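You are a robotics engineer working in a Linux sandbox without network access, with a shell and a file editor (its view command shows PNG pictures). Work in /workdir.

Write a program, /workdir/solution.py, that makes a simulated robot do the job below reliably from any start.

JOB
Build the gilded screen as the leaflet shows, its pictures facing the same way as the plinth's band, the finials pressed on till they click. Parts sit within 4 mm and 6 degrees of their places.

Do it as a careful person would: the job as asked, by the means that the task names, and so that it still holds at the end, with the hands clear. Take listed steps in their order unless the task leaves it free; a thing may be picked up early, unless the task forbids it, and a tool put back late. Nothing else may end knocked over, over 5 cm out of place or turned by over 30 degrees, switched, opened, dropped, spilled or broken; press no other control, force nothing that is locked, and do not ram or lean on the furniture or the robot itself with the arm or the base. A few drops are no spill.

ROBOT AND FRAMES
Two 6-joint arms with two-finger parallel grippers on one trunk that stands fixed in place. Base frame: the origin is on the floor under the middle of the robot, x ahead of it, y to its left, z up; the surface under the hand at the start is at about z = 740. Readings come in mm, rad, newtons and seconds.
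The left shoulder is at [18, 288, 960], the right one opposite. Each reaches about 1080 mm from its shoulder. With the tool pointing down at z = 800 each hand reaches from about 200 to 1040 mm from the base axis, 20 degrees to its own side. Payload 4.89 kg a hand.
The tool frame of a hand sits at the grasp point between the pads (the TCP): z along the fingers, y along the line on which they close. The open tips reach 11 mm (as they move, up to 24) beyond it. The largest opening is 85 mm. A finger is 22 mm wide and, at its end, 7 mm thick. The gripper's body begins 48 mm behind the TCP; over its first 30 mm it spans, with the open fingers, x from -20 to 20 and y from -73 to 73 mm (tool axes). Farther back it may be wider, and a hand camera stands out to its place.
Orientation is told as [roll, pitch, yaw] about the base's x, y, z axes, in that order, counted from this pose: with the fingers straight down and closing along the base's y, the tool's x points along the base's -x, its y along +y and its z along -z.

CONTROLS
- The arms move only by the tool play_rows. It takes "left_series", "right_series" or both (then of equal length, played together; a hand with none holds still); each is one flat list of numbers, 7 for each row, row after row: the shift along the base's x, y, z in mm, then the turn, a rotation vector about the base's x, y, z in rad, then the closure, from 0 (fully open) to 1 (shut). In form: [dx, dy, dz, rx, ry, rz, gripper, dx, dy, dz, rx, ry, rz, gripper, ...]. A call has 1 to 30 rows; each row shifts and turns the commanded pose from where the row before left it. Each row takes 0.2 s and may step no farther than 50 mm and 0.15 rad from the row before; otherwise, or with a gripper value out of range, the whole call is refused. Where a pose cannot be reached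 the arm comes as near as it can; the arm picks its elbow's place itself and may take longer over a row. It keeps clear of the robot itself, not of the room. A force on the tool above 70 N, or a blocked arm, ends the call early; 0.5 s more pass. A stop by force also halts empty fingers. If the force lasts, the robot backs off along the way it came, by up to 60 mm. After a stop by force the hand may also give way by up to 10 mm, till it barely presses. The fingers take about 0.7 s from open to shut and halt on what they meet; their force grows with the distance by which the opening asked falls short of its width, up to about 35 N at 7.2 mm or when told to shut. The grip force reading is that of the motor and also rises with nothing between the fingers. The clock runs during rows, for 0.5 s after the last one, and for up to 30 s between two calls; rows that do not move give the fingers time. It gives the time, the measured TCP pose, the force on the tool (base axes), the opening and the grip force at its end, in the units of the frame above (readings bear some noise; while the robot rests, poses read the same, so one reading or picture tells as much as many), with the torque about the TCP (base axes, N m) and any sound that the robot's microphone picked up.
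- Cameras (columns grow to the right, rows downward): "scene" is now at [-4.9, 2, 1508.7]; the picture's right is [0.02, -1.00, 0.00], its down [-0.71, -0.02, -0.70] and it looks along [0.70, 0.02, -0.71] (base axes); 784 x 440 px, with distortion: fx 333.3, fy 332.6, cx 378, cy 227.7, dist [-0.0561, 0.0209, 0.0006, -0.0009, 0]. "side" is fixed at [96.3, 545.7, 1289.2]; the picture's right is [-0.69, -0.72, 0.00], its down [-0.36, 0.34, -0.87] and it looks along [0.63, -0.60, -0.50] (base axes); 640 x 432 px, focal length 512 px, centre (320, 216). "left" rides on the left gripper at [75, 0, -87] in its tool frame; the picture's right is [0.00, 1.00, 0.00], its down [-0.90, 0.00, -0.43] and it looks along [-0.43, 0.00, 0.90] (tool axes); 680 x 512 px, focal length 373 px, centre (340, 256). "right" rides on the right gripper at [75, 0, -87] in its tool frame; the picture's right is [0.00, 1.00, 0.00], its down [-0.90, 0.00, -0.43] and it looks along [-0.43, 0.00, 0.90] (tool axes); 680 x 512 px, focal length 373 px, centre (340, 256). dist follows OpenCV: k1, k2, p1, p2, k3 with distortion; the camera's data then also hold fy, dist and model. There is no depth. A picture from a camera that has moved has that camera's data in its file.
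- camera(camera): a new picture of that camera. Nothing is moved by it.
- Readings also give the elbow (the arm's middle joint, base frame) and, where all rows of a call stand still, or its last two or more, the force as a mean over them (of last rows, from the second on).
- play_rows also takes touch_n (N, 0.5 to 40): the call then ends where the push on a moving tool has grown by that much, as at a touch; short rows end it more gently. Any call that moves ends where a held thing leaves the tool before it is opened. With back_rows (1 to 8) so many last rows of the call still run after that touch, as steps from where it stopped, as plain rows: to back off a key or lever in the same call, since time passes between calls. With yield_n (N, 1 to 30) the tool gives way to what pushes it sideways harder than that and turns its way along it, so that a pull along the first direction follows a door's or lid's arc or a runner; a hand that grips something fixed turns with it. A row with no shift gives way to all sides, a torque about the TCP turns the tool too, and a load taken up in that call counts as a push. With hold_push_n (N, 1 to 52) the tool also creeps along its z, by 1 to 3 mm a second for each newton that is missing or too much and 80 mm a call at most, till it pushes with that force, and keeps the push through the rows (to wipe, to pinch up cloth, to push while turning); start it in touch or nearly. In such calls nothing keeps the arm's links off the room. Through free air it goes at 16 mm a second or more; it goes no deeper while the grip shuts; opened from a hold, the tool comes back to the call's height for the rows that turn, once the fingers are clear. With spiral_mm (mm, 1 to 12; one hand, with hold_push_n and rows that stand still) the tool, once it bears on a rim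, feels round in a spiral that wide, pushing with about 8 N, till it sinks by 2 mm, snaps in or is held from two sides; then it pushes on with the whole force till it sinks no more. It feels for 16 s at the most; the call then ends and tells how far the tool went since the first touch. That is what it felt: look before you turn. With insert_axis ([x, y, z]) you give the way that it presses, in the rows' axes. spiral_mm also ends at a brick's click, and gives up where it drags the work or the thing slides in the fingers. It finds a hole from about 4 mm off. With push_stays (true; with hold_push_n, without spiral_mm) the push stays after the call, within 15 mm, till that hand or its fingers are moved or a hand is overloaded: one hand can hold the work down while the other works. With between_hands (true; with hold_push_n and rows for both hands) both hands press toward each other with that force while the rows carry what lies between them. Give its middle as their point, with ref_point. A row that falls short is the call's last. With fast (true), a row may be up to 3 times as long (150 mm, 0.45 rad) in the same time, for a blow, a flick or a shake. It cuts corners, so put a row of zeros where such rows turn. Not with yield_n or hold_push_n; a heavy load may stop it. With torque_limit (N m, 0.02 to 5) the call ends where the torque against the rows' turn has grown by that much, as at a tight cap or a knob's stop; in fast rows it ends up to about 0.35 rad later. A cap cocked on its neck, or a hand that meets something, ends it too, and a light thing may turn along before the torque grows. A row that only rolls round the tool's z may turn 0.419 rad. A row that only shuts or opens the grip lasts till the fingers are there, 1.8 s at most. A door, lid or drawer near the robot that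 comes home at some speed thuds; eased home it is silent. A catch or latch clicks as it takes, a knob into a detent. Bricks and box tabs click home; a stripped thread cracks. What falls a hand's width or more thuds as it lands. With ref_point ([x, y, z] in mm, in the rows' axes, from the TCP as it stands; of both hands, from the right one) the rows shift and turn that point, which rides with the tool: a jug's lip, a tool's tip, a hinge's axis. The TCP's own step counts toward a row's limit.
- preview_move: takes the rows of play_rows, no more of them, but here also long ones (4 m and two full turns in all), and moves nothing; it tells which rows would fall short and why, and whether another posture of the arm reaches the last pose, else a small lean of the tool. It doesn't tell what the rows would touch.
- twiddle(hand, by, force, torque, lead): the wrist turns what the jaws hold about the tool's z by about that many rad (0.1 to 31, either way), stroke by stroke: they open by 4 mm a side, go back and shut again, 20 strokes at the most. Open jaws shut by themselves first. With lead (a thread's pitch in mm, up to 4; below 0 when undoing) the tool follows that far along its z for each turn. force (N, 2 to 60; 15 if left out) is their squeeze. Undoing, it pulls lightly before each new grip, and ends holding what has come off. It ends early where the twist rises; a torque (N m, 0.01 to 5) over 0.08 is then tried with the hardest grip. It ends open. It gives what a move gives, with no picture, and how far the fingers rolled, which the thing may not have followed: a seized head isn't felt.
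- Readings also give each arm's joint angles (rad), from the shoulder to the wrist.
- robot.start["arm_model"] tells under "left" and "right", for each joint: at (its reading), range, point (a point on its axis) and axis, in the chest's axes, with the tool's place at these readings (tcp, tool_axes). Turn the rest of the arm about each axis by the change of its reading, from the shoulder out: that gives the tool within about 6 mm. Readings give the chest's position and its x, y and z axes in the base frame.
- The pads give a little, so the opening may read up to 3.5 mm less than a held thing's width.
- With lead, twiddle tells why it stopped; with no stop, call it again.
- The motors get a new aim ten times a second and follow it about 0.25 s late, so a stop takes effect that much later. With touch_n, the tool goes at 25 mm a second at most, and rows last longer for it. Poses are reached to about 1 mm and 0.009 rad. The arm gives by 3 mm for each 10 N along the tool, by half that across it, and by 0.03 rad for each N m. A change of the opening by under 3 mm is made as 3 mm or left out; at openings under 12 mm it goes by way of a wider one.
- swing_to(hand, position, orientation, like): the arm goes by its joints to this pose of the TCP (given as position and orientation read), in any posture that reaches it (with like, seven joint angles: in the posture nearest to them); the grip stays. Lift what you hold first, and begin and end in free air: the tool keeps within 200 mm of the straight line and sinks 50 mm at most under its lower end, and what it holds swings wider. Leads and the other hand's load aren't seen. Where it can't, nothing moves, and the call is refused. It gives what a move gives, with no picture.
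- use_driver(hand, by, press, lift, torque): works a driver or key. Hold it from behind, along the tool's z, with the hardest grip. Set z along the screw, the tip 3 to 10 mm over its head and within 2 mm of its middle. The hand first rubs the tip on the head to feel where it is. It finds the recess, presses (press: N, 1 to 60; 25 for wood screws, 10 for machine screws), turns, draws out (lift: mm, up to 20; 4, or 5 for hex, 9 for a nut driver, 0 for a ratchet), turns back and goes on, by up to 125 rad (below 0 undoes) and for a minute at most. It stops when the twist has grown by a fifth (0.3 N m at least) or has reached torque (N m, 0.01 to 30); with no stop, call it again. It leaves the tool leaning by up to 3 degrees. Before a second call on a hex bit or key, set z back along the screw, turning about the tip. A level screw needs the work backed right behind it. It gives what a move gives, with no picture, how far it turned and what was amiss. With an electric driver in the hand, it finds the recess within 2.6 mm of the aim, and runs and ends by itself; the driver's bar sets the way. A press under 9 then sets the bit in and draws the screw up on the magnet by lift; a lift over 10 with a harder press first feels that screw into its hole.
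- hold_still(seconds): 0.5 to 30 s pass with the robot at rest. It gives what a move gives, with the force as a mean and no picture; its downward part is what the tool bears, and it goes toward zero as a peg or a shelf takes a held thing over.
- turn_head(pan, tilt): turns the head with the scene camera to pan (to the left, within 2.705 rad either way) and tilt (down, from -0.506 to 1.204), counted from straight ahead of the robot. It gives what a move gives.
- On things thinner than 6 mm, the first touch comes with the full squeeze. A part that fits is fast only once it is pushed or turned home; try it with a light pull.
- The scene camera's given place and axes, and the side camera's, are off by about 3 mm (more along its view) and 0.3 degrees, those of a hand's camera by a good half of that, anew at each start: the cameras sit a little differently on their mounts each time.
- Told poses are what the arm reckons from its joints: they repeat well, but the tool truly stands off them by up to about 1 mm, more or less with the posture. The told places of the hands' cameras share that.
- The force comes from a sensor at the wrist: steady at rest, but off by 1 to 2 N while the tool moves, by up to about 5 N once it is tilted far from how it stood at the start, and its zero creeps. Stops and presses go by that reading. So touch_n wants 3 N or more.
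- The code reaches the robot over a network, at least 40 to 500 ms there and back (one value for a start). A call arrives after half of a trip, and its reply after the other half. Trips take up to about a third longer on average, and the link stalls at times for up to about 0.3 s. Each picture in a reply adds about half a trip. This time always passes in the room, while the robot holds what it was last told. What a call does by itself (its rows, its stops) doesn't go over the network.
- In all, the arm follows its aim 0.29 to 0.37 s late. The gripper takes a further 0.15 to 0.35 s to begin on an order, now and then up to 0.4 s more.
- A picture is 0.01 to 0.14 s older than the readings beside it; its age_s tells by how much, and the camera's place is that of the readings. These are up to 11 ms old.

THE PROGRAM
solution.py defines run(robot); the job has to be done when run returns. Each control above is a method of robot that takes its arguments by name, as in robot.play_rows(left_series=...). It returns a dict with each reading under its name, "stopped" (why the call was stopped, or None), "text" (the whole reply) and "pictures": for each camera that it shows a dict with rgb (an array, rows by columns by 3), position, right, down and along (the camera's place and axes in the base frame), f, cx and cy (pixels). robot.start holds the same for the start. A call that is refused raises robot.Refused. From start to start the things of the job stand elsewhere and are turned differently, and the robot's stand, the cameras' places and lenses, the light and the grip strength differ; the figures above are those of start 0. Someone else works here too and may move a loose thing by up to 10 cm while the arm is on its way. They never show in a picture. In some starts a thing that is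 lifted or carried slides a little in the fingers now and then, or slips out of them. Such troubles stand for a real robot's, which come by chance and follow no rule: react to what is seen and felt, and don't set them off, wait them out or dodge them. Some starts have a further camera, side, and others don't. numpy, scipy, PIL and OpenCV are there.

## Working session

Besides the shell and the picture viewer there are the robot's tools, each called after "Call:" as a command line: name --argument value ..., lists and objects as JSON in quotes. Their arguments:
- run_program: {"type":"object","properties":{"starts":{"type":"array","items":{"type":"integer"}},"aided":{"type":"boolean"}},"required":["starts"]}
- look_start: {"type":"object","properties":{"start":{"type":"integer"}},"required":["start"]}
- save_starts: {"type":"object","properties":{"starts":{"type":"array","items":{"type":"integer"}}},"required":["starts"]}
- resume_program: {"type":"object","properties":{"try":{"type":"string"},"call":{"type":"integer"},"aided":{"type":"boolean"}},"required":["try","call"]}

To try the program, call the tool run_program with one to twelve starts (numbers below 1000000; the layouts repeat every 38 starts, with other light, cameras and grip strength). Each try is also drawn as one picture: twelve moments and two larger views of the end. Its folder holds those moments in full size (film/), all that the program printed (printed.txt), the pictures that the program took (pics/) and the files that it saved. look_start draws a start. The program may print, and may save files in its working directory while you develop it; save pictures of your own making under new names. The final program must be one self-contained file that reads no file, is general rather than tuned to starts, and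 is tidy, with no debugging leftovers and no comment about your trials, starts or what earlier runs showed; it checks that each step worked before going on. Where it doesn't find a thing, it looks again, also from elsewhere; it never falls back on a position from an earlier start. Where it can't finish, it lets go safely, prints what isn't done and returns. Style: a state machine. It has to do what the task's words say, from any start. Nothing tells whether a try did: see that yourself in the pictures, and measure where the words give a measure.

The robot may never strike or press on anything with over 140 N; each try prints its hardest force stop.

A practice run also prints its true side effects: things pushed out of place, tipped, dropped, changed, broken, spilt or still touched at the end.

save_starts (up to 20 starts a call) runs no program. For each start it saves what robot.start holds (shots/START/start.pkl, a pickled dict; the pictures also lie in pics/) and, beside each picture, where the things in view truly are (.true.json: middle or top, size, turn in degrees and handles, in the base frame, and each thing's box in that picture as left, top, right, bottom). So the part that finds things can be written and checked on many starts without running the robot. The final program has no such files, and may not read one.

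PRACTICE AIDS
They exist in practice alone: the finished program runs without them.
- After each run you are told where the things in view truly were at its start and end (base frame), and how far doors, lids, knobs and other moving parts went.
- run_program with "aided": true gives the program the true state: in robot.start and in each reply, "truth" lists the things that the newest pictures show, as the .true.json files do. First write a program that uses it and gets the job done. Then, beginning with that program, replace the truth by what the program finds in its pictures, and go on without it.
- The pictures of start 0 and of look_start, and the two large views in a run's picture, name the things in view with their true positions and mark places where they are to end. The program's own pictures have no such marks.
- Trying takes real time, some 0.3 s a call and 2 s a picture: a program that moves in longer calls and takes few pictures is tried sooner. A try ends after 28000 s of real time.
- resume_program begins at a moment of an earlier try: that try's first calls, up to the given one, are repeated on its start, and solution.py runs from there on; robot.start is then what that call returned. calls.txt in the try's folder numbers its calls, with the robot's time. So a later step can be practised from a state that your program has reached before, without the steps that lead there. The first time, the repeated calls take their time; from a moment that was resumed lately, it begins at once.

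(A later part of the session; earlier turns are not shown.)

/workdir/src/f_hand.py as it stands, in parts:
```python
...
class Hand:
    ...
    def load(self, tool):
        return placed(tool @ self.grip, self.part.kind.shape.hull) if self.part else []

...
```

```bash
cd /workdir && sed -n 292,392p src/g_scene.py; cat src/d_arm.py
```

```text
    def guesses(self, kind, rest, views, ground):
        """Rough poses wherever the views show the telling paint, the likeliest first."""
        solids = self.solids(holders=not rest.holder) + self.leaflet
        points = ground + rest.key_height * Z
        votes = np.array([view.shows(rest.paint, points) & view.sees(points) for view in views])
        points, votes = points[votes.any(0)], votes[:, votes.any(0)]
        seen = np.array([view.sees(points, solids) for view in views])
        points = points[(votes & seen).sum(0) > 0.35 * seen.sum(0)]
        shape = kind.shape.within(rest.holder)
        reach = np.hypot(*apply(rest.frame, corners(shape.hull))[:, :2].T).max()
        yaws = np.linspace(-np.pi, np.pi, int(reach * 0.8) + 1, endpoint=False)
        if rest.holder:
            # The holders stand square to the plinth.
            yaws = turn_between(UPRIGHT, self.jig)[2] + np.arange(2 if kind.two_faced else 4) * QUARTER
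        found = []
        for tile in tiles(points, 45):
            if len(tile) > 2:
                middle = tile.mean(0)
                frames = [pose(middle, yaw * Z) @ rest.frame for yaw in yaws]
                near = best_views(views, shape, frames[0], solids, 3)
                best = scan(shape, frames, tile - middle, near, 2.5, solids, 100)[:8]
                found += itertools.islice(((score, frame) for score, frame in best if score > 0.45
                                           and paint_share(kind, frame, near, solids, unseen=rest.fallen) >= 0.5), 2)
        return [frame for _, frame in sorted(found, key=lambda guess: -guess[0])]

    def missing(self, kind):
        return kind.count - len(self.built(kind)) - sum(part.kind is kind for part in self.parts)

    def search(self, kind, rests, views, ground):
        """Adds the missing parts of a kind, as far as the views show them resting in one of these ways."""
        wanted, fits = self.missing(kind), []
        for rest in rests:
            solids, tried = self.solids(holders=not rest.holder), []
            for frame in self.guesses(kind, rest, views, ground):
                if len(tried) > 3 + 3 * wanted:
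                    break
                part, near = Part(kind, frame, rest.holder), best_views(views, kind.shape, frame, solids, 4)
                if (near and sum(norm(part.centre - other) < 12 for other in tried) < 2
                        and gaps(part.hull[:1], solids).min() > -8):
                    tried.append(part.centre)
                    part.pose, part.quality = fit_resting(part, near, solids, 2.5, 2, may_lean=not rest.holder)
                    paint = paint_share(kind, part.pose, near, solids, unseen=rest.fallen)
                    if (paint > 0.45 and convincing(kind, part.quality - rest.doubt, paint)
                            and self.sunk(part) < (5 if rest.fallen else 12)):
                        rough = scan(part.shape, [part.pose], lattice(), near, 2, solids)[0][0]
                        fits.append((part.quality + rough + 0.5 * paint, part))
        for _, part in sorted(fits, key=lambda fit: -fit[0]):
            if self.missing(kind) and gaps(part.hull[:1], self.solids(holders=not part.holder)).min() > -3.5:
                self.parts.append(part)
                for holder in placed(part.pose, part.holder):
                    self.holders = [old for old in self.holders if gaps([old], [holder])[0] > -8] + [holder]

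    def take_stock(self, views, ground, thorough=True):
        """Forgets parts that have gone; looks for the missing ones as they usually rest, if thorough also as fallen."""
        for part in list(self.parts):
            near = best_views(views, part.kind.shape, part.pose, self.solids(part), 3)
            if (len(near) > 1 and np.linalg.norm(ground - part.centre, axis=1).min() < part.kind.radius + 30
                    and not self.follow(part, near[::-1], 1.5, 1)):
                self.parts.remove(part)
        for fallen, kind in itertools.product((False, False, True)[:2 + thorough], KINDS):
            if self.missing(kind):
                self.search(kind, [rest for rest in kind.rests if rest.fallen == fallen], views, ground)

    def follow(self, part, views, level, upright):
        """Fits a loose part anew, as the last view has it; tells whether each view shows it there."""
        kind = part.kind
        solids = [solid for solid in self.solids(part) if distance_to(part.centre[None], [solid])[0] > 0]
        rivals = [Part(kind, frame, part.holder) for frame in kind.lookalikes(part.pose)]
        fits = [fit_each(rival, views, solids, level, upright) for rival in rivals]
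        if max(quality for quality, _ in fits) < 0.55:
            fits.append(fit_each(*triangulate(rivals, views, solids, 2 + 2 * level), solids, 1.2, 1.2))
        fits = [(quality, paint_share(kind, frame, views, solids), frame) for quality, frame in fits]
        part.quality, paint, frame = max(fits, key=lambda fit: fit[0] + 0.5 * fit[1])
        if not convincing(kind, part.quality + 0.04, paint):
            return False
        part.pose = frame
        return True

    def measure(self, views, slot, frame, sigmas, tool=None):
        """Fits the cameras, the screen's frame and one part near its slot together.

        The part is in the fingers if the pose of a tool is given. All is then taken to be where the
        first view shows it; where that one doesn't show the screen, it goes by what its camera last
        saw. Returns the part's pose, the pose that its anchors leave for it, and the share of its
        edges that match.
        """
        kind, told = slot.kind, views[0].camera
        others = [other for other in self.built(POST, BEAM) if other is not slot]
        hull, solids = placed(frame, kind.shape.hull), self.solids(slot)
        bodies = [Body(PLINTH, self.jig, solids[len(PLINTH.cores):] + hull, [1e-4] * 6)]
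        bodies += [Body(other.kind.shape, self.jig @ other.seat, self.solids(slot, other) + hull,
                        [0.5, 0.5, 0.2, 0.003, 0.003, 2 / other.kind.shape.hull[0][1][1] ** 2]) for other in others]
        for view in views[1:]:
            before = view.eye
            if not lock_on(view, bodies):
                views = views[:1]
            elif norm(view.eye - before) > 7:
                views[0].camera, self.seen_from = shifted(told, view.eye - before), UPRIGHT
        if lock_on(views[0], bodies):
            self.seen_from = told
        elif apart(told, self.seen_from) < 100:


# ------------------------------------------------------------------ the robot's build

WIDEST = 85.0
CAMERA = np.array([75.0, 0.0, -87.0])


def finger_tip(opening):
    """How far the finger tips reach beyond the TCP."""
    return np.sqrt(57.15 ** 2 - (opening / 2 - 6) ** 2) - 33


def finger_boxes(opening):
    """The fingers and their linkage, in the tool's frame."""
    pad, tip, outer = opening / 2, finger_tip(opening), 63 + opening / 8
    boxes = [box((-20, 20), (-outer, outer), (-90, -48))]
    for side in (-1, 1):
        boxes += [box((-11, 11), side * np.array([pad, pad + 7.5]), (tip - 38, tip)),
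                  box((-8, 8), side * np.array([pad + 7, pad + 14]), (tip - 38, tip - 6)),
                  box((-17, 17), side * np.array([pad, pad + 32]), (tip - 55, tip - 36)),
                  box((-20, 20), side * np.array([pad, (pad + 36 + outer) / 2]), (-60, tip - 54))]
    return boxes


HAND_BOXES = [box((-38, 38), (-38, 38), (-200, -97)), box((-56, 30), (-17, 17), (-128, -84)),
              box((30, 104), (-19, 19), (-135, -81))]


def gripper_boxes(tool, opening):
    return placed(tool, finger_boxes(opening) + HAND_BOXES)


def pad_marks(opening):
    """The lines on the finger pads by which a hand's camera is calibrated."""
    pad, tip = opening / 2 + 0.4, finger_tip(opening)
    marks = []
    for side in (-1, 1):
        marks += [line((x, side * (pad + y), tip - 35.5), (x, side * (pad + y), tip - 5), 1.5)
                  for x, y in ((-10.9, 0), (11, 1.3), (11, 6.6))]
        marks += [line((-6, side * pad, tip), (6, side * pad, tip), 1.5),
                  line((-9, side * pad, tip - 37.5), (9, side * pad, tip - 37.5), 2),
                  line((11, side * (pad + 1.8), tip - 37.5), (11, side * (pad + 6.1), tip - 37.5), 0.7)]
    return Shape(marks=marks)


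def link(start, end, across, radius):
    """A box round one link of an arm."""
    frame = facing((start + end) / 2, unit(end - start), across)
    return frame, np.array([radius, radius, norm(end - start) / 2 + radius])


class Arm:
    """Where the links of one arm stand for a pose of its tool, with the elbow up."""

    UPPER, FORE, WRIST, HAND, OFFSET = 425.0, 392.0, 100.0, 242.0, 134.0
    BEND = 4.74

    def __init__(self, base):
        self.base = base
        self.offset = -np.sign(base[1]) * self.OFFSET

    def wrist(self, position, along):
        """The wrist's centre, the axis of the elbow, and the tool's x when it is not twisted."""
        centre = position - self.HAND * along
        x, y, _ = centre - self.base
        across = heading(np.arctan2(y, x) - np.arcsin(self.offset / max(np.hypot(x, y), 150)) + QUARTER)
        return centre, across, unit(cross(across, along))

    def twist(self, tool):
        _, _, zero = self.wrist(tool[:3, 3], tool[:3, 2])
        return np.arctan2(-zero @ tool[:3, 1], zero @ tool[:3, 0])

    def forearm(self, centre, across, zero):
        """The two ends of the forearm: at the elbow and at the wrist."""
        end = centre + self.WRIST * zero - self.offset * across
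        reach, ahead = norm(end - self.base), unit(end - self.base)
        foot = min((self.UPPER ** 2 - self.FORE ** 2 + reach ** 2) / (2 * reach), self.UPPER)
        return self.base + foot * ahead + np.sqrt(self.UPPER ** 2 - foot ** 2) * cross(ahead, across), end

    def spare(self, tool):
        """About how many mm the pose lies inside what the arm reaches in this posture."""
        centre, across, zero = self.wrist(tool[:3, 3], tool[:3, 2])
        elbow, end = self.forearm(centre, across, zero)
        reach, ahead = norm(end - self.base), cross(across, Z)
        bend = (QUARTER + np.arctan2(elbow[2] - end[2], (end - elbow) @ ahead)
                + np.arctan2(-zero[2], -zero @ ahead))
        return min(self.UPPER + self.FORE - 6 - reach, reach - 260, centre[0] - 240, 500 * (self.BEND - bend),
                   300 * (2.98 - abs(self.twist(tool))), 600 * (0.92 - abs(across @ tool[:3, 2])),
                   300 * (0.3 - tool[2, 2]))

    def boxes(self, tool):
        centre, across, zero = self.wrist(tool[:3, 3], tool[:3, 2])
        elbow, end = self.forearm(centre, across, zero)
        knuckle, aside = centre + self.WRIST * zero, self.offset * across
        return [link(centre, centre + 30 * tool[:3, 2], zero, 44), link(centre, knuckle, across, 44),
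                link(knuckle, end, zero, 44), link(elbow, end, across, 48),
                link(self.base + aside, elbow + aside, across, 62)]

    def path(self, start, goal, step, turn=0.13):
        """Poses on a straight line, turning the way that keeps the wrist within its range."""
        swing = unit(np.cross(start[:3, 2], goal[:3, 2])) * angle_between(start[:3, 2], goal[:3, 2])
        first, last = self.twist(start), self.twist(goal)
        count = 1 + int(norm(goal[:3, 3] - start[:3, 3]) / step)
        while True:
            poses = [start]
            for share in np.arange(1, count + 1) / count:
                position = start[:3, 3] + share * (goal[:3, 3] - start[:3, 3])
                along = pose(turn=share * swing)[:3, :3] @ start[:3, 2]
                zero = self.wrist(position, along)[2]
                poses.append(facing(position, along, cross(along, zero))
                             @ spin(Z, first + share * (last - first)))
            most = max(norm(turn_between(a, b)) for a, b in zip(poses, poses[1:]))
            if most <= turn or count > 150:
                return poses[1:]
            count = int(count * most / turn) + 1
```

```bash
cd /workdir && ls runs | tail -25; for s in 123 124 146; do echo == $s; grep -n -m1 -B8 -A30 "left the tool" runs/022_start$s/log.txt | cut -c1-200; done
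```

```text
019_start76
019_start79
019_start80
019_start89
020_start114
020_start117
020_start118
020_start121
020_start142
020_start145
020_start150
020_start151
021_start142
022_start119
022_start120
022_start123
022_start124
022_start127
022_start138
022_start143
022_start144
022_start146
022_start147
022_start148
022_start149
== 123
69-   #51 l 3 rows [0.0 0.0 -40.0]  -> [643.5 300.8 945.0] F [0.4 0.1 0.3] w 43.9  
70-   #52 camera {'camera': 'left'}
71-  paint 1.0
72-  follow post True q 0.63 [-1.5 0.9 0.2 -0.0 0.0 0.5]
73-GRASP call 52 t 123.5 real 314
74-   #53 l 2 rows [-1.0 0.0 0.0]  -> [642.8 300.5 945.2] F [0.7 -0.3 -0.1] w 43.9  
75-   #54 l 13 rows [0.0 1.0 -35.0] {'touch_n': 5} -> [642.5 301.3 910.1] F [0.4 0.0 0.5] w 43.9  
76-   #55 l 2 rows [0.0 0.0 0.0]  -> [642.8 301.6 909.6] F [0.2 0.4 0.3] w 22.0  
77:   #56 l 7 rows [0.0 0.0 40.0]  -> [642.5 301.6 946.4] F [0.5 0.0 -1.5] w 8.1 stopped in row 6 (left hand): the held thing left the tool 
78-  TROUBLE the left hand fell short of its goal: stopped in row 6 (left hand): the held thing left the tool; the commanded pose is now the measured one
79-  PRINT While trying to take the part and lift it: the left hand fell short of its goal: stopped in row 6 (left hand): the held thing left the tool; the commanded pose is now the measured one.
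80-RECOVER call 56 t 132.9 real 322
81-REPLAN call 56 t 132.9 real 322
82-SET_DOWN call 56 t 132.9 real 347
83-   #57 l 14 rows [-226.0 -373.0 5.0]  -> [416.4 -71.7 951.8] F [0.3 0.8 -0.3] w 7.5  
84-   #58 l 3 rows [17.0 -23.0 -29.0]  -> [433.4 -94.5 922.5] F [0.4 0.0 -0.2] w 7.5  
85-   #59 l 23 rows [0.0 0.0 -32.0] {'touch_n': 4} -> [433.6 -94.8 918.5] F [0.3 0.1 0.8] w 7.5 stopped in row 6 (left hand): touch 
86-   #60 l 2 rows [0.0 0.0 0.0]  -> [433.6 -94.8 918.5] F [0.4 -0.1 0.5] w 16.4  
87-   #61 l 17 rows [0.1 -0.3 72.0] {'touch_n': 8} -> [433.1 -94.8 990.3] F [0.6 0.0 -0.4] w 16.4  
88-  PRINT Looking for the post again.
89-SEARCH call 61 t 158.0 real 380
90-   #62 l 19 rows [7.0 685.0 110.0]  -> [440.6 591.4 1100.1] F [0.4 -0.1 0.1] w 16.4  
91-   #63 l 2 rows [-1.0 -1.0 0.0]  -> [439.6 589.9 1100.3] F [0.8 -0.3 -0.4] w 16.4  
92-   #64 r 16 rows [-90.0 464.0 -169.0]  -> [349.4 -126.7 929.7] F [0.0 -0.4 0.7] w 85.2  
93-   #65 camera {'camera': 'right'}
94-   #66 r 6 rows [5.0 162.0 -26.0]  -> [355.7 35.2 904.2] F [-1.4 0.8 -0.5] w 85.2  
95-   #67 camera {'camera': 'right'}
96-   #68 r 10 rows [122.0 -13.0 13.0]  -> [477.9 22.4 916.8] F [-0.4 0.9 -1.4] w 85.2  
97-   #69 camera {'camera': 'right'}
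98-   #70 r 6 rows [3.0 -164.0 19.0]  -> [480.6 -140.8 935.9] F [0.6 -0.3 -0.1] w 85.2  
99-   #71 camera {'camera': 'right'}
100-   #72 r 20 rows [-41.0 -449.0 164.0]  -> [438.8 -589.8 1098.7] F [0.2 0.4 -0.3] w 85.2  
101-  paint 1.0
102-  paint 1.0
103-  follow green panel True q 0.48 [0.1 -0.5 0.0 -0.0 0.0 -0.2]
104-  paint 1.0
105-  paint 1.0
106-  follow olive panel True q 0.48 [0.2 -0.1 0.6 -0.0 -0.0 -0.5]
107-  paint 0.8
== 124
120-   #83 l 3 rows [0.0 0.0 -40.0]  -> [844.8 255.4 943.0] F [0.4 -0.3 0.7] w 44.2  
121-   #84 camera {'camera': 'left'}
122-  paint 1.0
123-  follow post True q 0.59 [-2.9 -0.6 0.5 0.0 -0.0 -0.5]
124-GRASP call 84 t 209.9 real 434
125-   #85 l 2 rows [-3.0 -1.0 0.0]  -> [842.3 254.2 942.7] F [0.2 -0.6 1.1] w 44.2  
126-   #86 l 13 rows [0.0 0.0 -35.0] {'touch_n': 5} -> [842.6 254.1 907.9] F [0.1 -0.3 0.5] w 44.2  
127-   #87 l 2 rows [0.0 0.0 0.0]  -> [842.6 254.1 908.0] F [-0.1 -0.1 0.7] w 22.1  
128:   #88 l 7 rows [0.0 0.0 40.0]  -> [842.5 254.0 947.9] F [-0.2 -0.4 1.5] w 8.0 stopped in row 7 (left hand): the held thing left the tool 
129-  TROUBLE the left hand fell short of its goal: stopped in row 7 (left hand): the held thing left the tool; the commanded pose is now the measured one
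130-  PRINT While trying to take the part and lift it: the left hand fell short of its goal: stopped in row 7 (left hand): the held thing left the tool; the commanded pose is now the measured one.
131-RECOVER call 88 t 220.1 real 444
132-REPLAN call 88 t 220.1 real 444
133-SET_DOWN call 88 t 220.1 real 462
134-   #89 l 14 rows [-170.0 -9.0 -25.0]  -> [675.7 245.3 932.9] F [7.1 -0.1 18.8] w 7.7  {'heard': 'thud, thud, thud'}
135-   #90 l 30 rows [-3.0 0.0 -42.0] {'touch_n': 4} -> [675.7 245.5 932.9] F [5.0 -0.2 0.5] w 7.7 stopped in row 3 (left hand): touch 
136-   #91 l 2 rows [0.0 0.0 0.0]  -> [675.8 245.6 932.9] F [0.1 -0.7 0.2] w 16.3  
137-   #92 l 17 rows [-1.1 0.2 72.0] {'touch_n': 8} -> [671.2 245.1 1004.9] F [0.4 -0.8 0.4] w 16.3  
138-  PRINT Looking for the post again.
139-SEARCH call 92 t 240.4 real 500
140-   #93 l 12 rows [-231.0 345.0 95.0]  -> [440.5 590.4 1099.4] F [0.1 -0.5 0.7] w 16.3  
141-   #94 l 2 rows [0.0 0.0 0.0]  -> [440.6 590.4 1099.3] F [-0.2 -0.7 0.4] w 85.1  
142-   #95 l 11 rows [189.0 -298.0 -164.0]  -> [629.7 291.7 935.3] F [-0.2 -0.7 0.7] w 85.1  
143-   #96 camera {'camera': 'left'}
144-   #97 l 14 rows [94.0 1.0 0.0]  -> [723.2 293.2 935.3] F [0.2 -0.8 0.5] w 85.1  
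145-   #98 camera {'camera': 'left'}
146-   #99 l 8 rows [-15.0 -130.0 -5.0]  -> [708.1 165.4 930.2] F [-2.2 6.1 1.3] w 85.1  
147-   #100 camera {'camera': 'left'}
148-   #101 l 15 rows [-110.0 -50.0 -26.0]  -> [598.0 113.2 904.1] F [-1.6 -0.3 1.5] w 85.1  
149-   #102 camera {'camera': 'left'}
150-   #103 l 16 rows [-158.0 477.0 196.0]  -> [439.7 589.7 1100.4] F [-0.3 -0.5 0.8] w 85.1  
151-   #104 r 2 rows [0.0 0.0 -1.0]  -> [440.5 -589.8 1099.5] F [-0.2 -0.9 1.0] w 85.1  
152-  paint 1.0
153-  paint 1.0
154-  follow post False q 0.06 [-0.0 0.0 0.0 0.0 0.0 0.0]
155-  paint 0.71
156-  paint 0.45
157-  follow beam False q 0.11 [0.0 -0.0 0.0 0.0 0.0 -0.0]
158-  paint 0.11
== 146
72-   #54 camera {'camera': 'left'}
73-  paint 1.0
74-  paint 1.0
75-  follow post True q 0.5 [-3.3 -1.1 1.2 0.0 -0.0 -1.3]
76-GRASP call 54 t 132.5 real 331
77-   #55 l 2 rows [-3.0 -1.0 1.0]  -> [743.0 259.1 944.1] F [0.2 0.5 -0.4] w 43.9  
78-   #56 l 13 rows [0.0 0.0 -35.0] {'touch_n': 5} -> [743.2 259.0 909.9] F [0.2 -0.4 -0.3] w 43.9  
79-   #57 l 2 rows [0.0 0.0 0.0]  -> [743.2 259.0 909.9] F [0.3 -0.2 0.0] w 22.1  
80:   #58 l 7 rows [0.0 0.0 40.0]  -> [742.7 258.8 944.4] F [0.6 0.0 -1.0] w 7.9 stopped in row 6 (left hand): the held thing left the tool 
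81-  TROUBLE the left hand fell short of its goal: stopped in row 6 (left hand): the held thing left the tool; the commanded pose is now the measured one
82-  PRINT While trying to take the part and lift it: the left hand fell short of its goal: stopped in row 6 (left hand): the held thing left the tool; the commanded pose is now the measured one.
83-RECOVER call 58 t 143.4 real 342
84-REPLAN call 58 t 143.4 real 342
85-SET_DOWN call 58 t 143.4 real 356
86-   #59 l 14 rows [-169.0 -24.0 -22.0]  -> [579.2 237.6 939.0] F [7.2 5.3 34.2] w 7.9  
87-  TROUBLE the left hand fell short of its goal: None
88-  PRINT While trying to lay the part down on a free spot: the left hand fell short of its goal: None.
89-RECOVER call 59 t 157.0 real 380
90-REPLAN call 59 t 157.0 real 380
91-SET_DOWN call 59 t 157.0 real 392
92-   #60 l 2 rows [-6.0 -2.0 -16.0]  -> [570.1 235.0 937.0] F [-9.5 5.3 67.9] w 8.9  
93-  TROUBLE the left hand fell short of its goal: None
94-  PRINT While trying to lay the part down on a free spot: the left hand fell short of its goal: None.
95-RECOVER call 60 t 167.9 real 416
96-SET_DOWN call 60 t 167.9 real 416
97-   #61 l 2 rows [3.0 0.0 -14.0]  -> [570.3 235.9 937.5] F [-1.7 3.0 5.9] w 7.9 stopped in row 2 (left hand): the force on the tool passed its limit at 94 N (the readings are from after the stop) 
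98-  TROUBLE the left hand fell short of its goal: stopped in row 2 (left hand): the force on the tool passed its limit at 94 N (the readings are from after the stop); the commanded pose is now the me
99-  PRINT While trying to lay the part down on a free spot: the left hand fell short of its goal: stopped in row 2 (left hand): the force on the tool passed its limit at 94 N (the readings are from a
100-RECOVER call 61 t 169.8 real 421
101-REPLAN call 61 t 169.8 real 421
102-SET_DOWN call 61 t 169.8 real 441
103-   #62 l 2 rows [3.0 -1.0 -15.0]  -> [572.1 235.8 937.8] F [-12.2 5.2 39.2] w 8.4  
104-  TROUBLE the left hand fell short of its goal: None
105-  PRINT While trying to lay the part down on a free spot: the left hand fell short of its goal: None.
106-RECOVER call 62 t 181.4 real 465
107-REPLAN call 62 t 181.4 real 465
108-SET_DOWN call 62 t 181.4 real 478
109-   #63 l 2 rows [1.0 -1.0 -15.0]  -> [574.6 235.8 938.3] F [-1.7 3.2 5.5] w 7.9 stopped in row 2 (left hand): the force on the tool passed its limit at 74 N (the readings are from after the stop) 
110-  TROUBLE the left hand fell short of its goal: stopped in row 2 (left hand): the force on the tool passed its limit at 74 N (the readings are from after the stop); the commanded pose is now the m
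```

```bash
cd /workdir && grep -l "left the tool\|slipped" runs/*/log.txt | tr '\n' ' '; echo; for f in $(grep -l "left the tool" runs/*/log.txt); do echo "== $f"; grep -n "^   #.*left the tool" $f | cut -c1-200; done; grep -h "slipped" runs/*/log.txt | grep TROUBLE | sort | uniq -c
```

```text
runs/016_start6/log.txt runs/018_start21/log.txt runs/022_start123/log.txt runs/022_start124/log.txt runs/022_start146/log.txt 
== runs/016_start6/log.txt
346:   #207 l 7 rows [0.0 0.0 40.0]  -> [745.4 260.4 944.9] F [-0.1 0.3 -0.2] w 8.0 stopped in row 6 (left hand): the held thing left the tool 
== runs/018_start21/log.txt
253:   #162 r 12 rows [-41.0 424.0 17.0]  -> [665.8 106.5 1013.0] F [-0.1 -1.3 -0.3] w 0.0 stopped in row 11 (right hand): the held thing left the tool {'heard': 'thud'}
== runs/022_start123/log.txt
77:   #56 l 7 rows [0.0 0.0 40.0]  -> [642.5 301.6 946.4] F [0.5 0.0 -1.5] w 8.1 stopped in row 6 (left hand): the held thing left the tool 
1210:   #655 l 7 rows [0.0 0.0 40.0]  -> [431.0 129.8 822.6] F [-0.4 1.4 0.3] w 0.0 stopped in row 7 (left hand): the held thing left the tool 
== runs/022_start124/log.txt
128:   #88 l 7 rows [0.0 0.0 40.0]  -> [842.5 254.0 947.9] F [-0.2 -0.4 1.5] w 8.0 stopped in row 7 (left hand): the held thing left the tool 
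== runs/022_start146/log.txt
80:   #58 l 7 rows [0.0 0.0 40.0]  -> [742.7 258.8 944.4] F [0.6 0.0 -1.0] w 7.9 stopped in row 6 (left hand): the held thing left the tool 
      1   TROUBLE the beam slipped out of the left hand
      1   TROUBLE the green panel slipped out of the right hand
```

```bash
cd /workdir && cat runs/022_start123/calls.txt | sed -n 52,60p | cut -c1-250; python - <<'E'
import pickle
d=pickle.load(open('runs/022_start123/rec.pkl','rb'))
r=d['replies'][55]
print(r[1]['text']); print(r[1].keys())
E
```

```text
52 123.8 s camera
53 125.6 s play_rows
54 129.2 s play_rows
55 131.0 s play_rows
56 132.9 s play_rows
57 148.3 s play_rows
58 149.9 s play_rows
59 151.9 s play_rows
60 153.7 s play_rows
time_s: 132.9
left_position: [642.5, 301.6, 946.4]
left_orientation: [0.002, 0.002, 1.578]
left_wrist_force: [0.5, 0.0, -1.5]
left_torque: [-0.02, -0.03, -0.03]
left_width: 8.1
left_finger_force: 36.9
left_joint angles: [-0.028, 0.309, 0.0, 1.728, 2.035, 1.569, 1.55]
left_elbow: [190.0, 417.0, 1364.9]
right_position: [440.4, -590.0, 1099.6]
right_orientation: [-0.004, -0.009, 0.0]
right_wrist_force: [0.6, 0.3, 0.4]
right_torque: [-0.04, 0.1, 0.01]
right_width: 85.2
right_finger_force: 0.1
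right_joint angles: [-0.75, -0.234, 0.0, 1.888, 1.663, 1.567, -0.749]
right_elbow: [-7.0, -348.0, 1373.2]
left joints allow a turn about the tool's z of: [4.538, -1.396]
chest position: [-0.0, -0.0, 959.9]
chest axes: [[1.0, 0.0, 0.0], [0.0, 1.0, 0.0], [0.0, 0.0, 1.0]]
head pan, tilt: [-0.002, 0.791]
stopped in row 6 (left hand): the held thing left the tool; the commanded pose is now the measured one
dict_keys(['stopped', 'text', 'time_s', 'left_position', 'left_orientation', 'left_wrist_force', 'left_torque', 'left_width', 'left_finger_force', 'left_joint angles', 'left_elbow', 'right_position', 'right_orientation', 'right_wrist_force', 'right_torque', 'right_width', 'right_finger_force', 'right_joint angles', 'right_elbow', "left joints allow a turn about the tool's z of", 'chest position', 'chest axes', 'head pan, tilt', 'stopped in row 6 (left hand)', 'pictures'])
```

```bash
cd /workdir && grep -v "^   #\|  paint" runs/022_start123/log.txt | sed -n 30,150p | cut -c1-220
```

```text
  follow beam True q 0.56 [-0.4 -0.9 0.2 0.0 0.0 0.2]
  search post False [([80.0, 305.0, 62.0], 0.68), ([80.0, 360.0, 62.0], 0.63), ([80.0, 250.0, 62.0], 0.62)] 0s
  search post False [([80.0, 305.0, 62.0], 0.68), ([80.0, 360.0, 62.0], 0.63), ([80.0, 250.0, 62.0], 0.62)] 0s
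  search post True [([80.0, 305.0, 62.0], 0.68), ([80.0, 360.0, 62.0], 0.63), ([80.0, 250.0, 62.0], 0.62)] 2s
CHOOSE call 72 t 186.0 real 409
  plan post -123.0 cost 1.86 sink 0 from [79.8 360.4 61.7] [('left', 22, 44, [0.0, 0.0, 130.9], [0.0, 0.0, -1.0])]
APPROACH call 72 t 186.0 real 410
  follow post True q 0.73 [0.4 -0.9 0.3 -0.0 0.0 -2.4]
  follow post True q 0.66 [-1.4 -0.6 -0.0 -0.0 -0.0 -0.3]
GRASP call 80 t 206.1 real 425
CARRY call 84 t 216.1 real 436
ALIGN call 88 t 230.8 real 457
  measure 2 q 0.66 off [-2.7 -1.8 30.8 -0.2 0.9 0.7] moved [3.0 -1.2 -0.7 0.1 -0.7 1.0] anchor [-0.0 -0.0] jig [562.2 106.5 782.0 -0.0] 1s
  measure 2 q 0.67 off [-0.1 0.1 24.1 -0.2 -0.7 0.2] moved [-0.1 0.1 -0.3 -0.0 0.1 0.0] anchor [-0.0 -0.0] jig [562.4 106.6 782.0 -0.0] 1s
INSERT call 93 t 234.3 real 469
RELEASE call 95 t 244.2 real 484
CHECK call 97 t 250.2 real 489
  measure 2 q 0.65 off [-0.4 -0.0 0.9 0.0 0.1 -0.3] moved [0.5 0.2 0.9 -0.0 -0.1 -0.3] anchor [-0.0 -0.0] jig [562.3 106.4 782.0 -0.0] 1s
CHOOSE call 99 t 250.2 real 492
  plan post -41.0 cost 1.86 sink 0 from [81.7 248.6 61.8] [('left', 22, 44, [0.0, 0.0, 130.9], [0.0, 0.0, -1.0])]
APPROACH call 99 t 250.2 real 493
  follow post True q 0.72 [-0.3 0.8 0.0 0.0 0.1 0.5]
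  follow post True q 0.63 [-1.6 0.2 0.1 -0.0 -0.0 0.0]
GRASP call 108 t 273.8 real 512
CARRY call 112 t 283.8 real 522
ALIGN call 114 t 292.5 real 535
  measure 2 q 0.65 off [-0.9 1.2 31.6 -0.2 -0.4 0.6] moved [-0.5 0.6 -0.3 0.1 -0.5 0.3] anchor [-0.0 -0.0] jig [562.6 106.0 782.0 -0.1] 1s
  measure 2 q 0.67 off [-0.4 0.1 24.4 -0.2 -0.3 0.3] moved [0.2 0.3 -0.8 0.0 0.0 0.3] anchor [-0.0 -0.0] jig [562.6 106.2 782.0 -0.0] 1s
INSERT call 120 t 297.9 real 548
RELEASE call 122 t 308.1 real 560
CHECK call 124 t 314.2 real 566
  measure 2 q 0.68 off [-0.2 -0.3 0.7 0.1 0.1 -0.4] moved [-0.5 -0.1 0.3 0.1 0.1 -0.3] anchor [-0.0 -0.0] jig [562.3 106.4 782.0 0.1] 1s
CHOOSE call 126 t 314.2 real 569
  plan post 41.0 cost 1.81 sink 0 from [82.2 303.6 61.7] [('left', 22, 44, [0.0, 0.0, 130.9], [0.0, 0.0, -1.0])]
APPROACH call 126 t 314.2 real 570
  follow post True q 0.74 [0.5 0.0 -0.4 -0.0 -0.0 1.1]
  follow post True q 0.62 [-2.2 1.1 0.0 -0.0 -0.0 -0.3]
GRASP call 135 t 337.8 real 590
CARRY call 139 t 347.9 real 600
ALIGN call 141 t 356.7 real 615
  measure 2 q 0.66 off [-0.9 -0.2 32.0 0.1 -0.5 0.2] moved [-0.5 -0.7 0.0 -0.0 -0.6 0.4] anchor [-0.0 -0.0] jig [562.4 106.1 782.0 0.1] 1s
  measure 2 q 0.67 off [0.2 -0.2 23.8 0.1 0.1 -0.0] moved [0.4 0.4 -0.5 0.0 0.1 -0.2] anchor [-0.0 -0.0] jig [562.6 106.3 782.0 0.1] 1s
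INSERT call 146 t 360.6 real 626
RELEASE call 148 t 370.7 real 645
CHECK call 150 t 376.8 real 652
  measure 2 q 0.67 off [0.1 -0.1 -0.0 0.1 0.1 -0.3] moved [0.4 -0.1 -0.0 0.1 0.1 -0.3] anchor [0.0 0.0] jig [562.8 106.3 782.0 0.1] 1s
CHOOSE call 152 t 376.8 real 655
SURVEY call 152 t 376.8 real 655
  follow green panel True q 0.51 [0.2 0.2 -0.5 -0.0 0.0 -0.2]
  follow green panel True q 0.51 [-0.2 0.7 -0.4 0.0 0.0 0.4]
  follow green panel True q 0.48 [2.9 0.4 -3.8 -0.0 -0.0 -0.0]
  follow lily panel True q 0.35 [-0.2 0.4 1.4 -0.0 -0.0 0.2]
  follow star panel True q 0.34 [-0.4 1.7 2.9 -0.0 0.0 -0.5]
  follow olive panel True q 0.39 [-0.1 0.3 -0.4 0.0 0.0 0.3]
  follow crest True q 0.6 [0.4 0.8 -1.2 0.0 -0.0 0.0]
  follow beam True q 0.61 [0.9 1.2 0.4 0.0 -0.0 -0.2]
  follow rail True q 0.72 [-0.6 -0.1 0.0 -0.3 3.2 -0.1]
  follow rail True q 0.54 [1.3 -0.1 -0.3 1.4 -4.1 0.1]
  follow rail True q 0.51 [-0.0 -0.6 1.0 -1.0 -1.1 -0.1]
  follow finial True q 0.77 [-0.5 4.0 -0.5 -2.9 0.0 0.3]
  follow finial True q 0.74 [-0.1 0.0 -0.0 -0.1 0.0 0.0]
  follow finial True q 0.72 [-0.6 -0.1 0.1 0.3 0.0 -0.0]
  follow finial True q 0.6 [0.0 -3.8 0.0 2.8 0.0 -0.2]
  search post False [([-21.0, 36.0, 92.0], 0.48)] 2s
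CHOOSE call 195 t 462.0 real 788
  plan post 123.0 cost 3.18 sink 0 from [-20.8 35.6 92.5] [('left', 22, 44, [-3.9, 0.0, 130.4], [0.26, 0.0, -0.97])]
APPROACH call 195 t 462.0 real 792
  follow post True q 0.59 [19.5 2.6 -13.3 -0.0 0.0 -6.8]
CHOOSE call 198 t 484.8 real 811
  plan post 123.0 cost 3.45 sink 0 from [-1.9 40.9 79.1] [('right', 22, 44, [0.0, 0.0, 130.9], [0.0, 0.0, -1.0])]
APPROACH call 198 t 484.8 real 820
  follow post True q 0.65 [0.4 0.6 -14.8 0.0 -0.0 -1.7]
  follow post True q 0.65 [1.9 -0.2 -0.1 -0.0 0.0 0.7]
GRASP call 205 t 510.4 real 848
CARRY call 209 t 520.2 real 859
ALIGN call 212 t 531.1 real 874
  measure 2 q 0.65 off [0.5 -0.6 33.5 -0.4 0.4 -0.8] moved [-0.3 -0.3 -0.1 -0.1 0.4 -0.9] anchor [-0.0 -0.0] jig [563.5 105.1 781.9 -0.1] 2s
  measure 2 q 0.66 off [0.0 -0.7 23.5 0.3 -0.5 -0.3] moved [-0.3 0.0 0.4 0.0 -0.1 -0.2] anchor [-0.0 -0.0] jig [563.5 105.1 781.9 -0.1] 1s
INSERT call 222 t 544.8 real 899
RELEASE call 224 t 552.8 real 910
CHECK call 226 t 558.7 real 916
  measure 2 q 0.72 off [0.4 0.4 0.7 0.1 -0.1 0.1] moved [-0.0 0.2 -0.3 0.1 -0.1 0.2] anchor [-0.0 -0.0] jig [563.3 105.0 781.9 -0.0] 1s
CHOOSE call 228 t 558.7 real 919
  plan green panel 82.0 cost 4.14 sink 34 from [-14.5 -345.2 -6.3] [('left', 8, 30, [0.0, 0.0, 51.1], [0.0, 0.0, -1.0])]
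APPROACH call 228 t 558.7 real 957
  follow green panel True q 0.76 [-0.4 -0.2 2.0 0.0 -0.0 0.1]
  follow green panel True q 0.76 [-0.5 -0.6 -0.2 -0.0 0.0 -0.0]
GRASP call 237 t 605.2 real 996
CARRY call 241 t 615.2 real 1008
ALIGN call 247 t 632.1 real 1029
  measure 2 q 0.6 off [-0.1 -0.9 137.7 -0.2 -0.2 1.1] moved [-0.5 -1.1 -2.6 0.0 -0.1 0.7] anchor [0.4 0.3] jig [562.4 103.9 781.9 -0.2] 1s
  measure 2 q 0.53 off [-0.6 0.8 134.0 -0.1 -0.3 -0.7] moved [-0.5 0.4 -0.0 0.1 -0.1 -0.6] anchor [0.5 0.2] jig [562.4 103.6 781.9 -0.2] 1s
INSERT call 253 t 639.1 real 1045
RELEASE call 256 t 650.2 real 1061
CHECK call 258 t 656.6 real 1068
  measure 2 q 0.49 off [0.0 -0.3 0.1 -0.0 0.4 0.7] moved [0.1 -0.2 0.8 -0.0 0.4 0.8] anchor [0.3 0.3] jig [562.2 103.3 781.9 -0.1] 1s
INSPECT call 260 t 656.6 real 1071
  measure 2 q 0.49 off [0.2 -0.0 1.5 -0.3 -0.7 0.1] moved [1.3 1.1 1.7 -0.3 -0.7 0.1] anchor [0.1 -0.0] jig [563.3 104.5 781.9 -0.0] 1s
  PRINT Looking for the green panel again.
SEARCH call 271 t 695.6 real 1108
  follow beam True q 0.84 [0.4 -0.1 -0.8 -0.0 0.0 -0.0]
  follow rail True q 0.67 [-2.0 -1.0 1.2 -0.7 8.6 -0.5]
  follow finial True q 0.74 [-0.2 -0.8 -0.1 -0.2 -0.0 0.0]
  search green panel False [([41.0, -344.0, -6.0], 0.51), ([-14.0, -245.0, -6.0], 0.51)] 0s
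  search green panel False [([41.0, -344.0, -6.0], 0.51), ([-14.0, -245.0, -6.0], 0.51)] 0s
  search green panel True [([41.0, -344.0, -6.0], 0.51), ([-14.0, -245.0, -6.0], 0.51)] 1s
SURVEY call 282 t 721.9 real 1147
  follow green panel True q 0.52 [0.4 -0.5 -0.1 0.0 -0.0 0.1]
  follow green panel True q 0.52 [-0.1 -0.0 -0.2 -0.0 0.0 -0.3]
  follow lily panel True q 0.34 [-0.8 0.1 6.0 0.0 -0.0 0.1]
  follow star panel True q 0.38 [-2.9 -4.5 -1.9 -0.0 -0.0 0.6]
  follow olive panel True q 0.52 [-0.2 -0.0 0.1 0.0 0.0 0.3]
  follow crest True q 0.61 [-0.2 -0.2 0.2 -0.0 0.0 -0.6]
  follow beam True q 0.61 [-0.3 -0.2 0.6 0.0 -0.0 0.0]
  follow rail True q 0.73 [0.0 -0.1 -0.3 -0.0 0.0 -0.0]
  follow rail True q 0.61 [-0.3 0.1 -0.6 -0.0 0.1 0.5]
  follow rail True q 0.48 [0.2 -0.0 -0.4 -0.0 -0.0 -0.2]
  follow finial True q 0.78 [0.4 0.2 0.1 0.3 0.0 -0.0]
  follow finial True q 0.73 [0.2 -0.1 -0.4 -0.2 0.0 0.0]
  follow finial True q 0.73 [0.1 -0.0 -0.2 -0.1 0.0 0.0]
  follow finial True q 0.58 [-0.6 -0.5 -0.6 1.4 -0.0 -0.1]
```

```bash
cd /workdir && cat t71.py rp.py; python t71.py 022_start123 65 67 69 71
```

```text
"""t71.py RUN call... : the pictures of some calls side by side"""
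from rp import *
r=Run(sys.argv[1]); ims=[cv2.imread(r.files[int(n)]) for n in sys.argv[2:]]
ims=[(np.power(i/255.,0.7)*255).astype(np.uint8) for i in ims]
mont(ims,'v/o.png',2 if len(ims)<5 else 3,1 if len(ims)<5 else .7,False)
"""offline access to a recorded run"""
from dv import *
STOP_AT=99; RESUME=None
exec(compile(open('/workdir/src/z_dev.py').read(),'z_dev.py','exec'))
class Run:
    def __init__(s,name):
        s.dir=glob.glob(f'/workdir/runs/{name}*')[0] if not os.path.isdir(f'/workdir/runs/{name}') else f'/workdir/runs/{name}'
        s.R=pickle.load(open(s.dir+'/rec.pkl','rb')); s.rep=s.R['replies']
        files=[f for f in sorted(glob.glob(s.dir+'/pics/*.png'),key=lambda f:int(os.path.basename(f).split('_')[0])) if not os.path.basename(f).startswith('000_')]
        cams=[i+1 for i,(n,r) in enumerate(s.rep) if n=='camera']; s.files=dict(zip(cams,files[-len(cams):]))
    def reply(s,n):
        name,r=s.rep[n-1]; r=copy.deepcopy(r)
        if name=='camera':
            for p in r['pictures'].values(): p['rgb']=cv2.imread(s.files[n])[:,:,::-1].copy()
        return r
    def job(s,n):
        """the job with the newest snapshot before call n and the readings after call n-1"""
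        class Rob:
            start=dict(s.R['start']); Refused=ZeroDivisionError
            def __getattr__(r,name):
                def call(**k):
                    r.n+=1; assert s.rep[r.n-1][0]==name,(r.n,name,s.rep[r.n-1][0]); return s.reply(r.n)
                return call
        rob=Rob(); rob.n=n-1; j=Job(rob); ks=[k for k in s.R['snaps'] if k<n]
        if ks: restore(j,s.R['snaps'][max(ks)])
        for name,r in s.rep[:n-1]:
            if name!='refused': j.link.readings.update(r)
        return j
    def view(s,n):
        j=s.job(n); side=list(s.rep[n-1][1]['pictures'])[0]
        return j.hands[side=='right'].look() if side!='scene' else View(s.reply(n)['pictures']['scene'])
```

View /workdir/v/o.png

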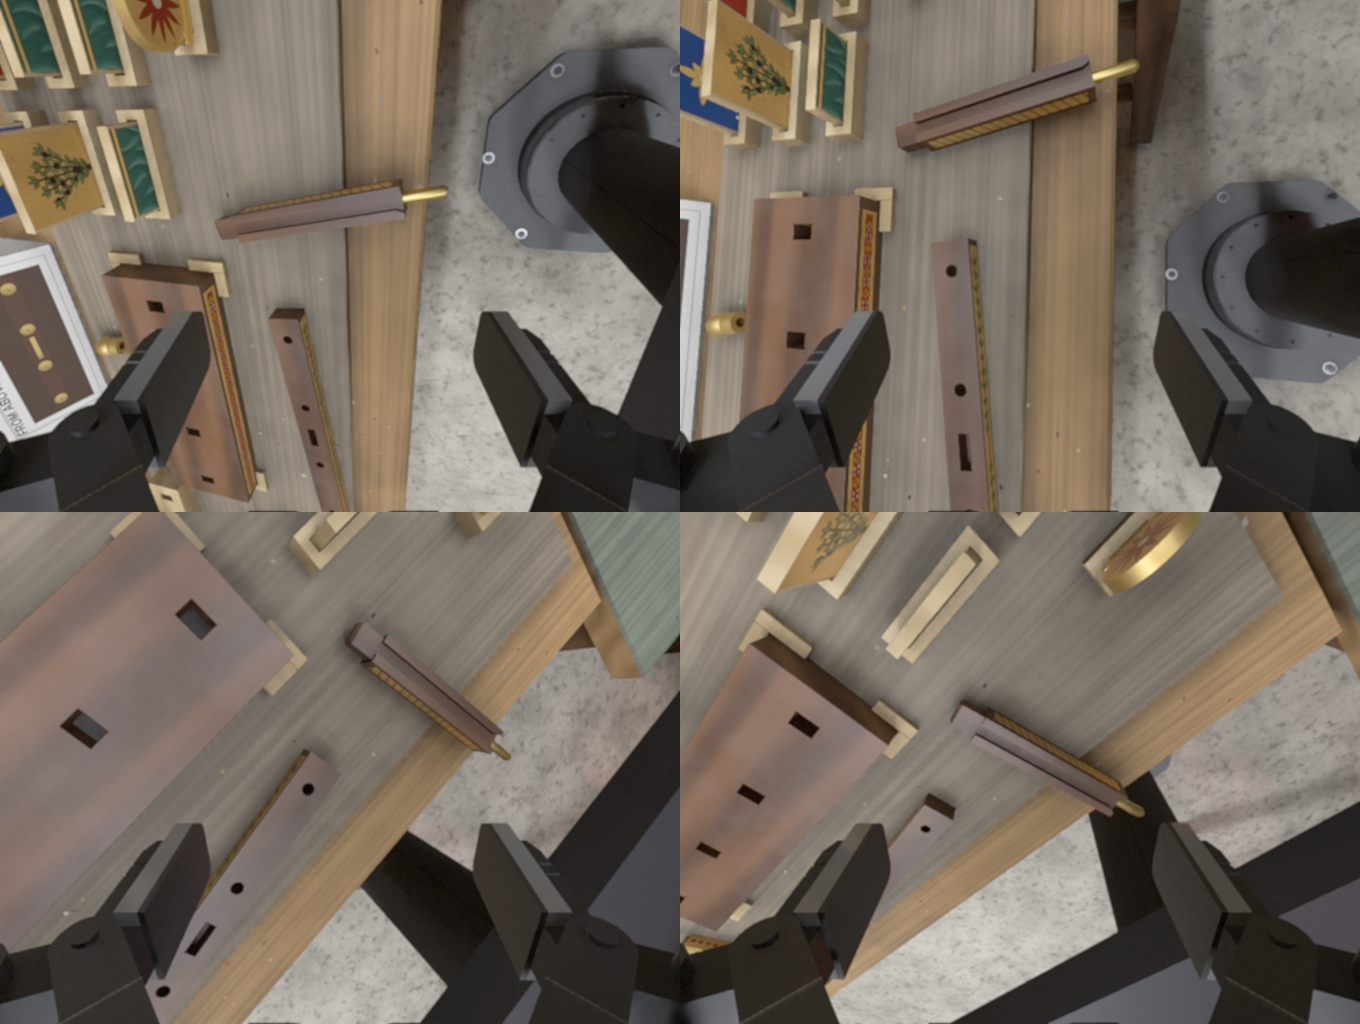

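```bash
cd /workdir && grep -n -A12 "^CHECK call 258" runs/022_start123/log.txt | cut -c1-200 | head -30;  grep -v "^   #\|  paint\|  follow\|  measure" runs/022_start123/log.txt | sed -n 75,260p | grep -v "^APPR\|^GRASP\|^CARRY\|^ALIGN\|^INSERT\|^RELEASE\|^CHECK\|^CHOOSE" | cut -c1-170
```

```text
461:CHECK call 258 t 656.6 real 1068
462-   #259 camera {'camera': 'left'}
463-   #260 camera {'camera': 'right'}
464-  measure 2 q 0.49 off [0.0 -0.3 0.1 -0.0 0.4 0.7] moved [0.1 -0.2 0.8 -0.0 0.4 0.8] anchor [0.3 0.3] jig [562.2 103.3 781.9 -0.1] 1s
465-  paint 0.29
466-INSPECT call 260 t 656.6 real 1071
467-   #261 l 3 rows [-26.0 12.0 28.0]  -> [539.0 198.3 971.2] F [-0.2 0.8 -0.4] w 16.8  
468-   #262 l 14 rows [-99.0 392.0 129.0]  -> [439.8 591.5 1100.1] F [-0.5 0.4 -0.3] w 16.8  
469-   #263 r 12 rows [-6.0 -361.0 175.0]  -> [480.7 -247.2 1121.0] F [-1.0 0.8 1.6] w 85.2  
470-   #264 r 10 rows [-41.0 -343.0 -21.0]  -> [439.6 -590.2 1099.7] F [-0.3 0.1 -0.4] w 85.2  
471-   #265 l 2 rows [0.0 0.0 0.0]  -> [440.1 590.9 1099.7] F [-0.2 0.6 -0.1] w 85.2  
472-   #266 l 15 rows [47.0 -508.0 -226.0]  -> [487.3 82.6 874.2] F [-1.7 1.3 1.4] w 85.2  
473-   #267 camera {'camera': 'left'}
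INSPECT call 260 t 656.6 real 1071
  PRINT Looking for the green panel again.
SEARCH call 271 t 695.6 real 1108
  search green panel False [([41.0, -344.0, -6.0], 0.51), ([-14.0, -245.0, -6.0], 0.51)] 0s
  search green panel False [([41.0, -344.0, -6.0], 0.51), ([-14.0, -245.0, -6.0], 0.51)] 0s
  search green panel True [([41.0, -344.0, -6.0], 0.51), ([-14.0, -245.0, -6.0], 0.51)] 1s
SURVEY call 282 t 721.9 real 1147
  search green panel False [([41.0, -345.0, -6.0], 0.52), ([-14.0, -245.0, -6.0], 0.52)] 0s
  search green panel False [([41.0, -345.0, -6.0], 0.52), ([-14.0, -245.0, -6.0], 0.52)] 0s
  search green panel True [([41.0, -345.0, -6.0], 0.52), ([-14.0, -245.0, -6.0], 0.52)] 1s
SURVEY call 323 t 794.9 real 1303
  search green panel False [([40.0, -345.0, -5.0], 0.49), ([-15.0, -244.0, -6.0], 0.5)] 1s
  search green panel False [([40.0, -345.0, -5.0], 0.49), ([-15.0, -244.0, -6.0], 0.5)] 0s
  search green panel True [([40.0, -345.0, -5.0], 0.49), ([-15.0, -244.0, -6.0], 0.5)] 1s
  plan green panel 0.0 cost 4.93 sink 34 from [-15.1 -244.5 -5.9] [('right', 8, 30, [0.0, 0.0, 51.1], [0.0, 0.0, -1.0])]
  plan green panel -82.0 cost 5.49 sink 34 from [41.4 -345.1 -5.0] [('left', 8, 22, [0.0, 0.0, 51.1], [0.0, 0.0, -1.0])]
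  plan rail -82.0 cost 3.1 sink 16 from [-59.7 294.8 -22.8] [('left', 18, 40, [0.0, 0.0, 29.6], [0.0, 0.0, -1.0])]
  plan rail 0.0 cost 3.1 sink 16 from [-63.8 224.4 -23.6] [('left', 18, 40, [0.0, 0.0, 29.6], [0.0, 0.0, -1.0])]
  plan rail 82.0 cost 3.08 sink 0 from [117.9 273.5 -23.1] [('left', 68, 85.0, [4.0, 0.0, 19.3], [0.0, 0.0, -1.0])]
SET_DOWN call 498 t 1282.3 real 2074
  PRINT Looking for the rail again.
SEARCH call 503 t 1297.6 real 2095
  search rail False [([-134.0, -199.0, -7.0], 0.62)] 4s
  plan rail 82.0 cost 2.97 sink 16 from [-133.6 -198.5 -7.2] [('right', 18, 40, [0.0, 0.0, 29.6], [0.0, 0.0, -1.0])]
INSPECT call 543 t 1399.3 real 2248
  plan lily panel 82.0 cost 1.22 sink 0 from [92.6 -344.5 13.9] [('right', 8, 30, [0.0, -1.1, 77.0], [0.0, 0.26, -0.97])]
  lock False [0.0 0.0 0.0]
REPLAN call 569 t 1475.8 real 2335
  plan lily panel 82.0 cost 1.03 sink 0 from [100.9 -343.4 7.4] [('right', 8.1, None, [-0.0, 2.8, 81.4], [0.0, 0.2, -0.98])]
  lock False [0.0 0.0 0.0]
  lock False [0.0 0.0 0.0]
  plan olive panel 0.0 cost 1.31 sink 0 from [37.2 -246.7 11.9] [('left', 8, 30, [0.0, -0.4, 77.1], [0.0, 0.09, -1.0])]
  plan star panel -82.0 cost 1.22 sink 0 from [96.8 -246.9 15.8] [('right', 8, 30, [0.0, -1.1, 77.0], [0.0, 0.26, -0.97])]
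  lock True [-3.8 1.1 1.0]
  plan beam 0.0 cost 2.04 sink 0 from [-138.3 27.1 -20.9] [('left', 28, 50, [0.0, 0.0, 29.1], [0.0, 0.0, -1.0])]
  TROUBLE the beam slipped out of the left hand
  PRINT While trying to take the part and lift it: the beam slipped out of the left hand.
RECOVER call 655 t 1689.4 real 2635
  PRINT Looking for the beam again.
SEARCH call 657 t 1695.7 real 2640
  search beam False [([-138.0, 25.0, -19.0], 0.72)] 8s
  plan beam 0.0 cost 2.04 sink 0 from [-138.1 25.4 -19.4] [('right', 28, 50, [0.0, 0.0, 29.1], [0.0, 0.0, -1.0])]
  lock False [0.0 0.0 0.0]
  lock False [0.0 0.0 0.0]
  plan finial -123.0 cost 3.69 sink 0 from [-158.4 285.3 -20.5] [('right', 20.8, 42.8, [-17.4, 0.0, 22.7], [0.97, -0.0, -0.26])]
  lock False [0.0 0.0 0.0]
  lock False [0.0 0.0 0.0]
SNAP call 720 t 1877.3 real 2889
  plan finial 123.0 cost 6.88 sink 0 from [91.4 -47.5 -19.5] [('left', 20.8, 42.8, [-17.8, 0.0, 23.0], [1.0, -0.0, 0.0])]
  plan finial -41.0 cost 5.78 sink 0 from [95.4 -46.0 -21.1] [('right', 20.8, 42.8, [-17.9, 0.0, 22.6], [0.87, -0.0, -0.5])]
SNAP call 756 t 2002.2 real 3072
  lock True [1.7 1.2 -3.2]
  plan finial 41.0 cost 4.18 sink 0 from [-159.1 430.3 -31.6] [('left', 35, 57, [-17.0, 0.0, 17.5], [1.0, 0.0, 0.0])]
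SET_DOWN call 776 t 2072.7 real 3152
  PRINT Looking for the finial again.
SEARCH call 781 t 2091.8 real 3178
  search finial False [([-191.0, 206.0, -31.0], 0.71), ([-132.0, -122.0, -20.0], 0.65)] 3s
  plan finial 123.0 cost 3.89 sink 0 from [-132.1 -121.7 -19.5] [('left', 20.8, 42.8, [-17.0, 0.0, 20.0], [0.97, -0.0, -0.26])]
SNAP call 814 t 2191.2 real 3289
  plan finial 41.0 cost 3.93 sink 0 from [-189.0 207.1 -31.2] [('right', 35, 57, [-17.0, 0.0, 17.5], [1.0, 0.0, 0.0])]
SET_DOWN call 829 t 2236.6 real 3342
  PRINT Looking for the finial again.
SEARCH call 833 t 2251.6 real 3364
  search finial False [([-131.0, -120.0, -19.0], 0.63)] 3s
  plan finial 41.0 cost 3.89 sink 0 from [-131.3 -119.8 -19.1] [('left', 20.8, 42.8, [-17.4, 0.0, 22.7], [0.97, -0.0, -0.26])]
```

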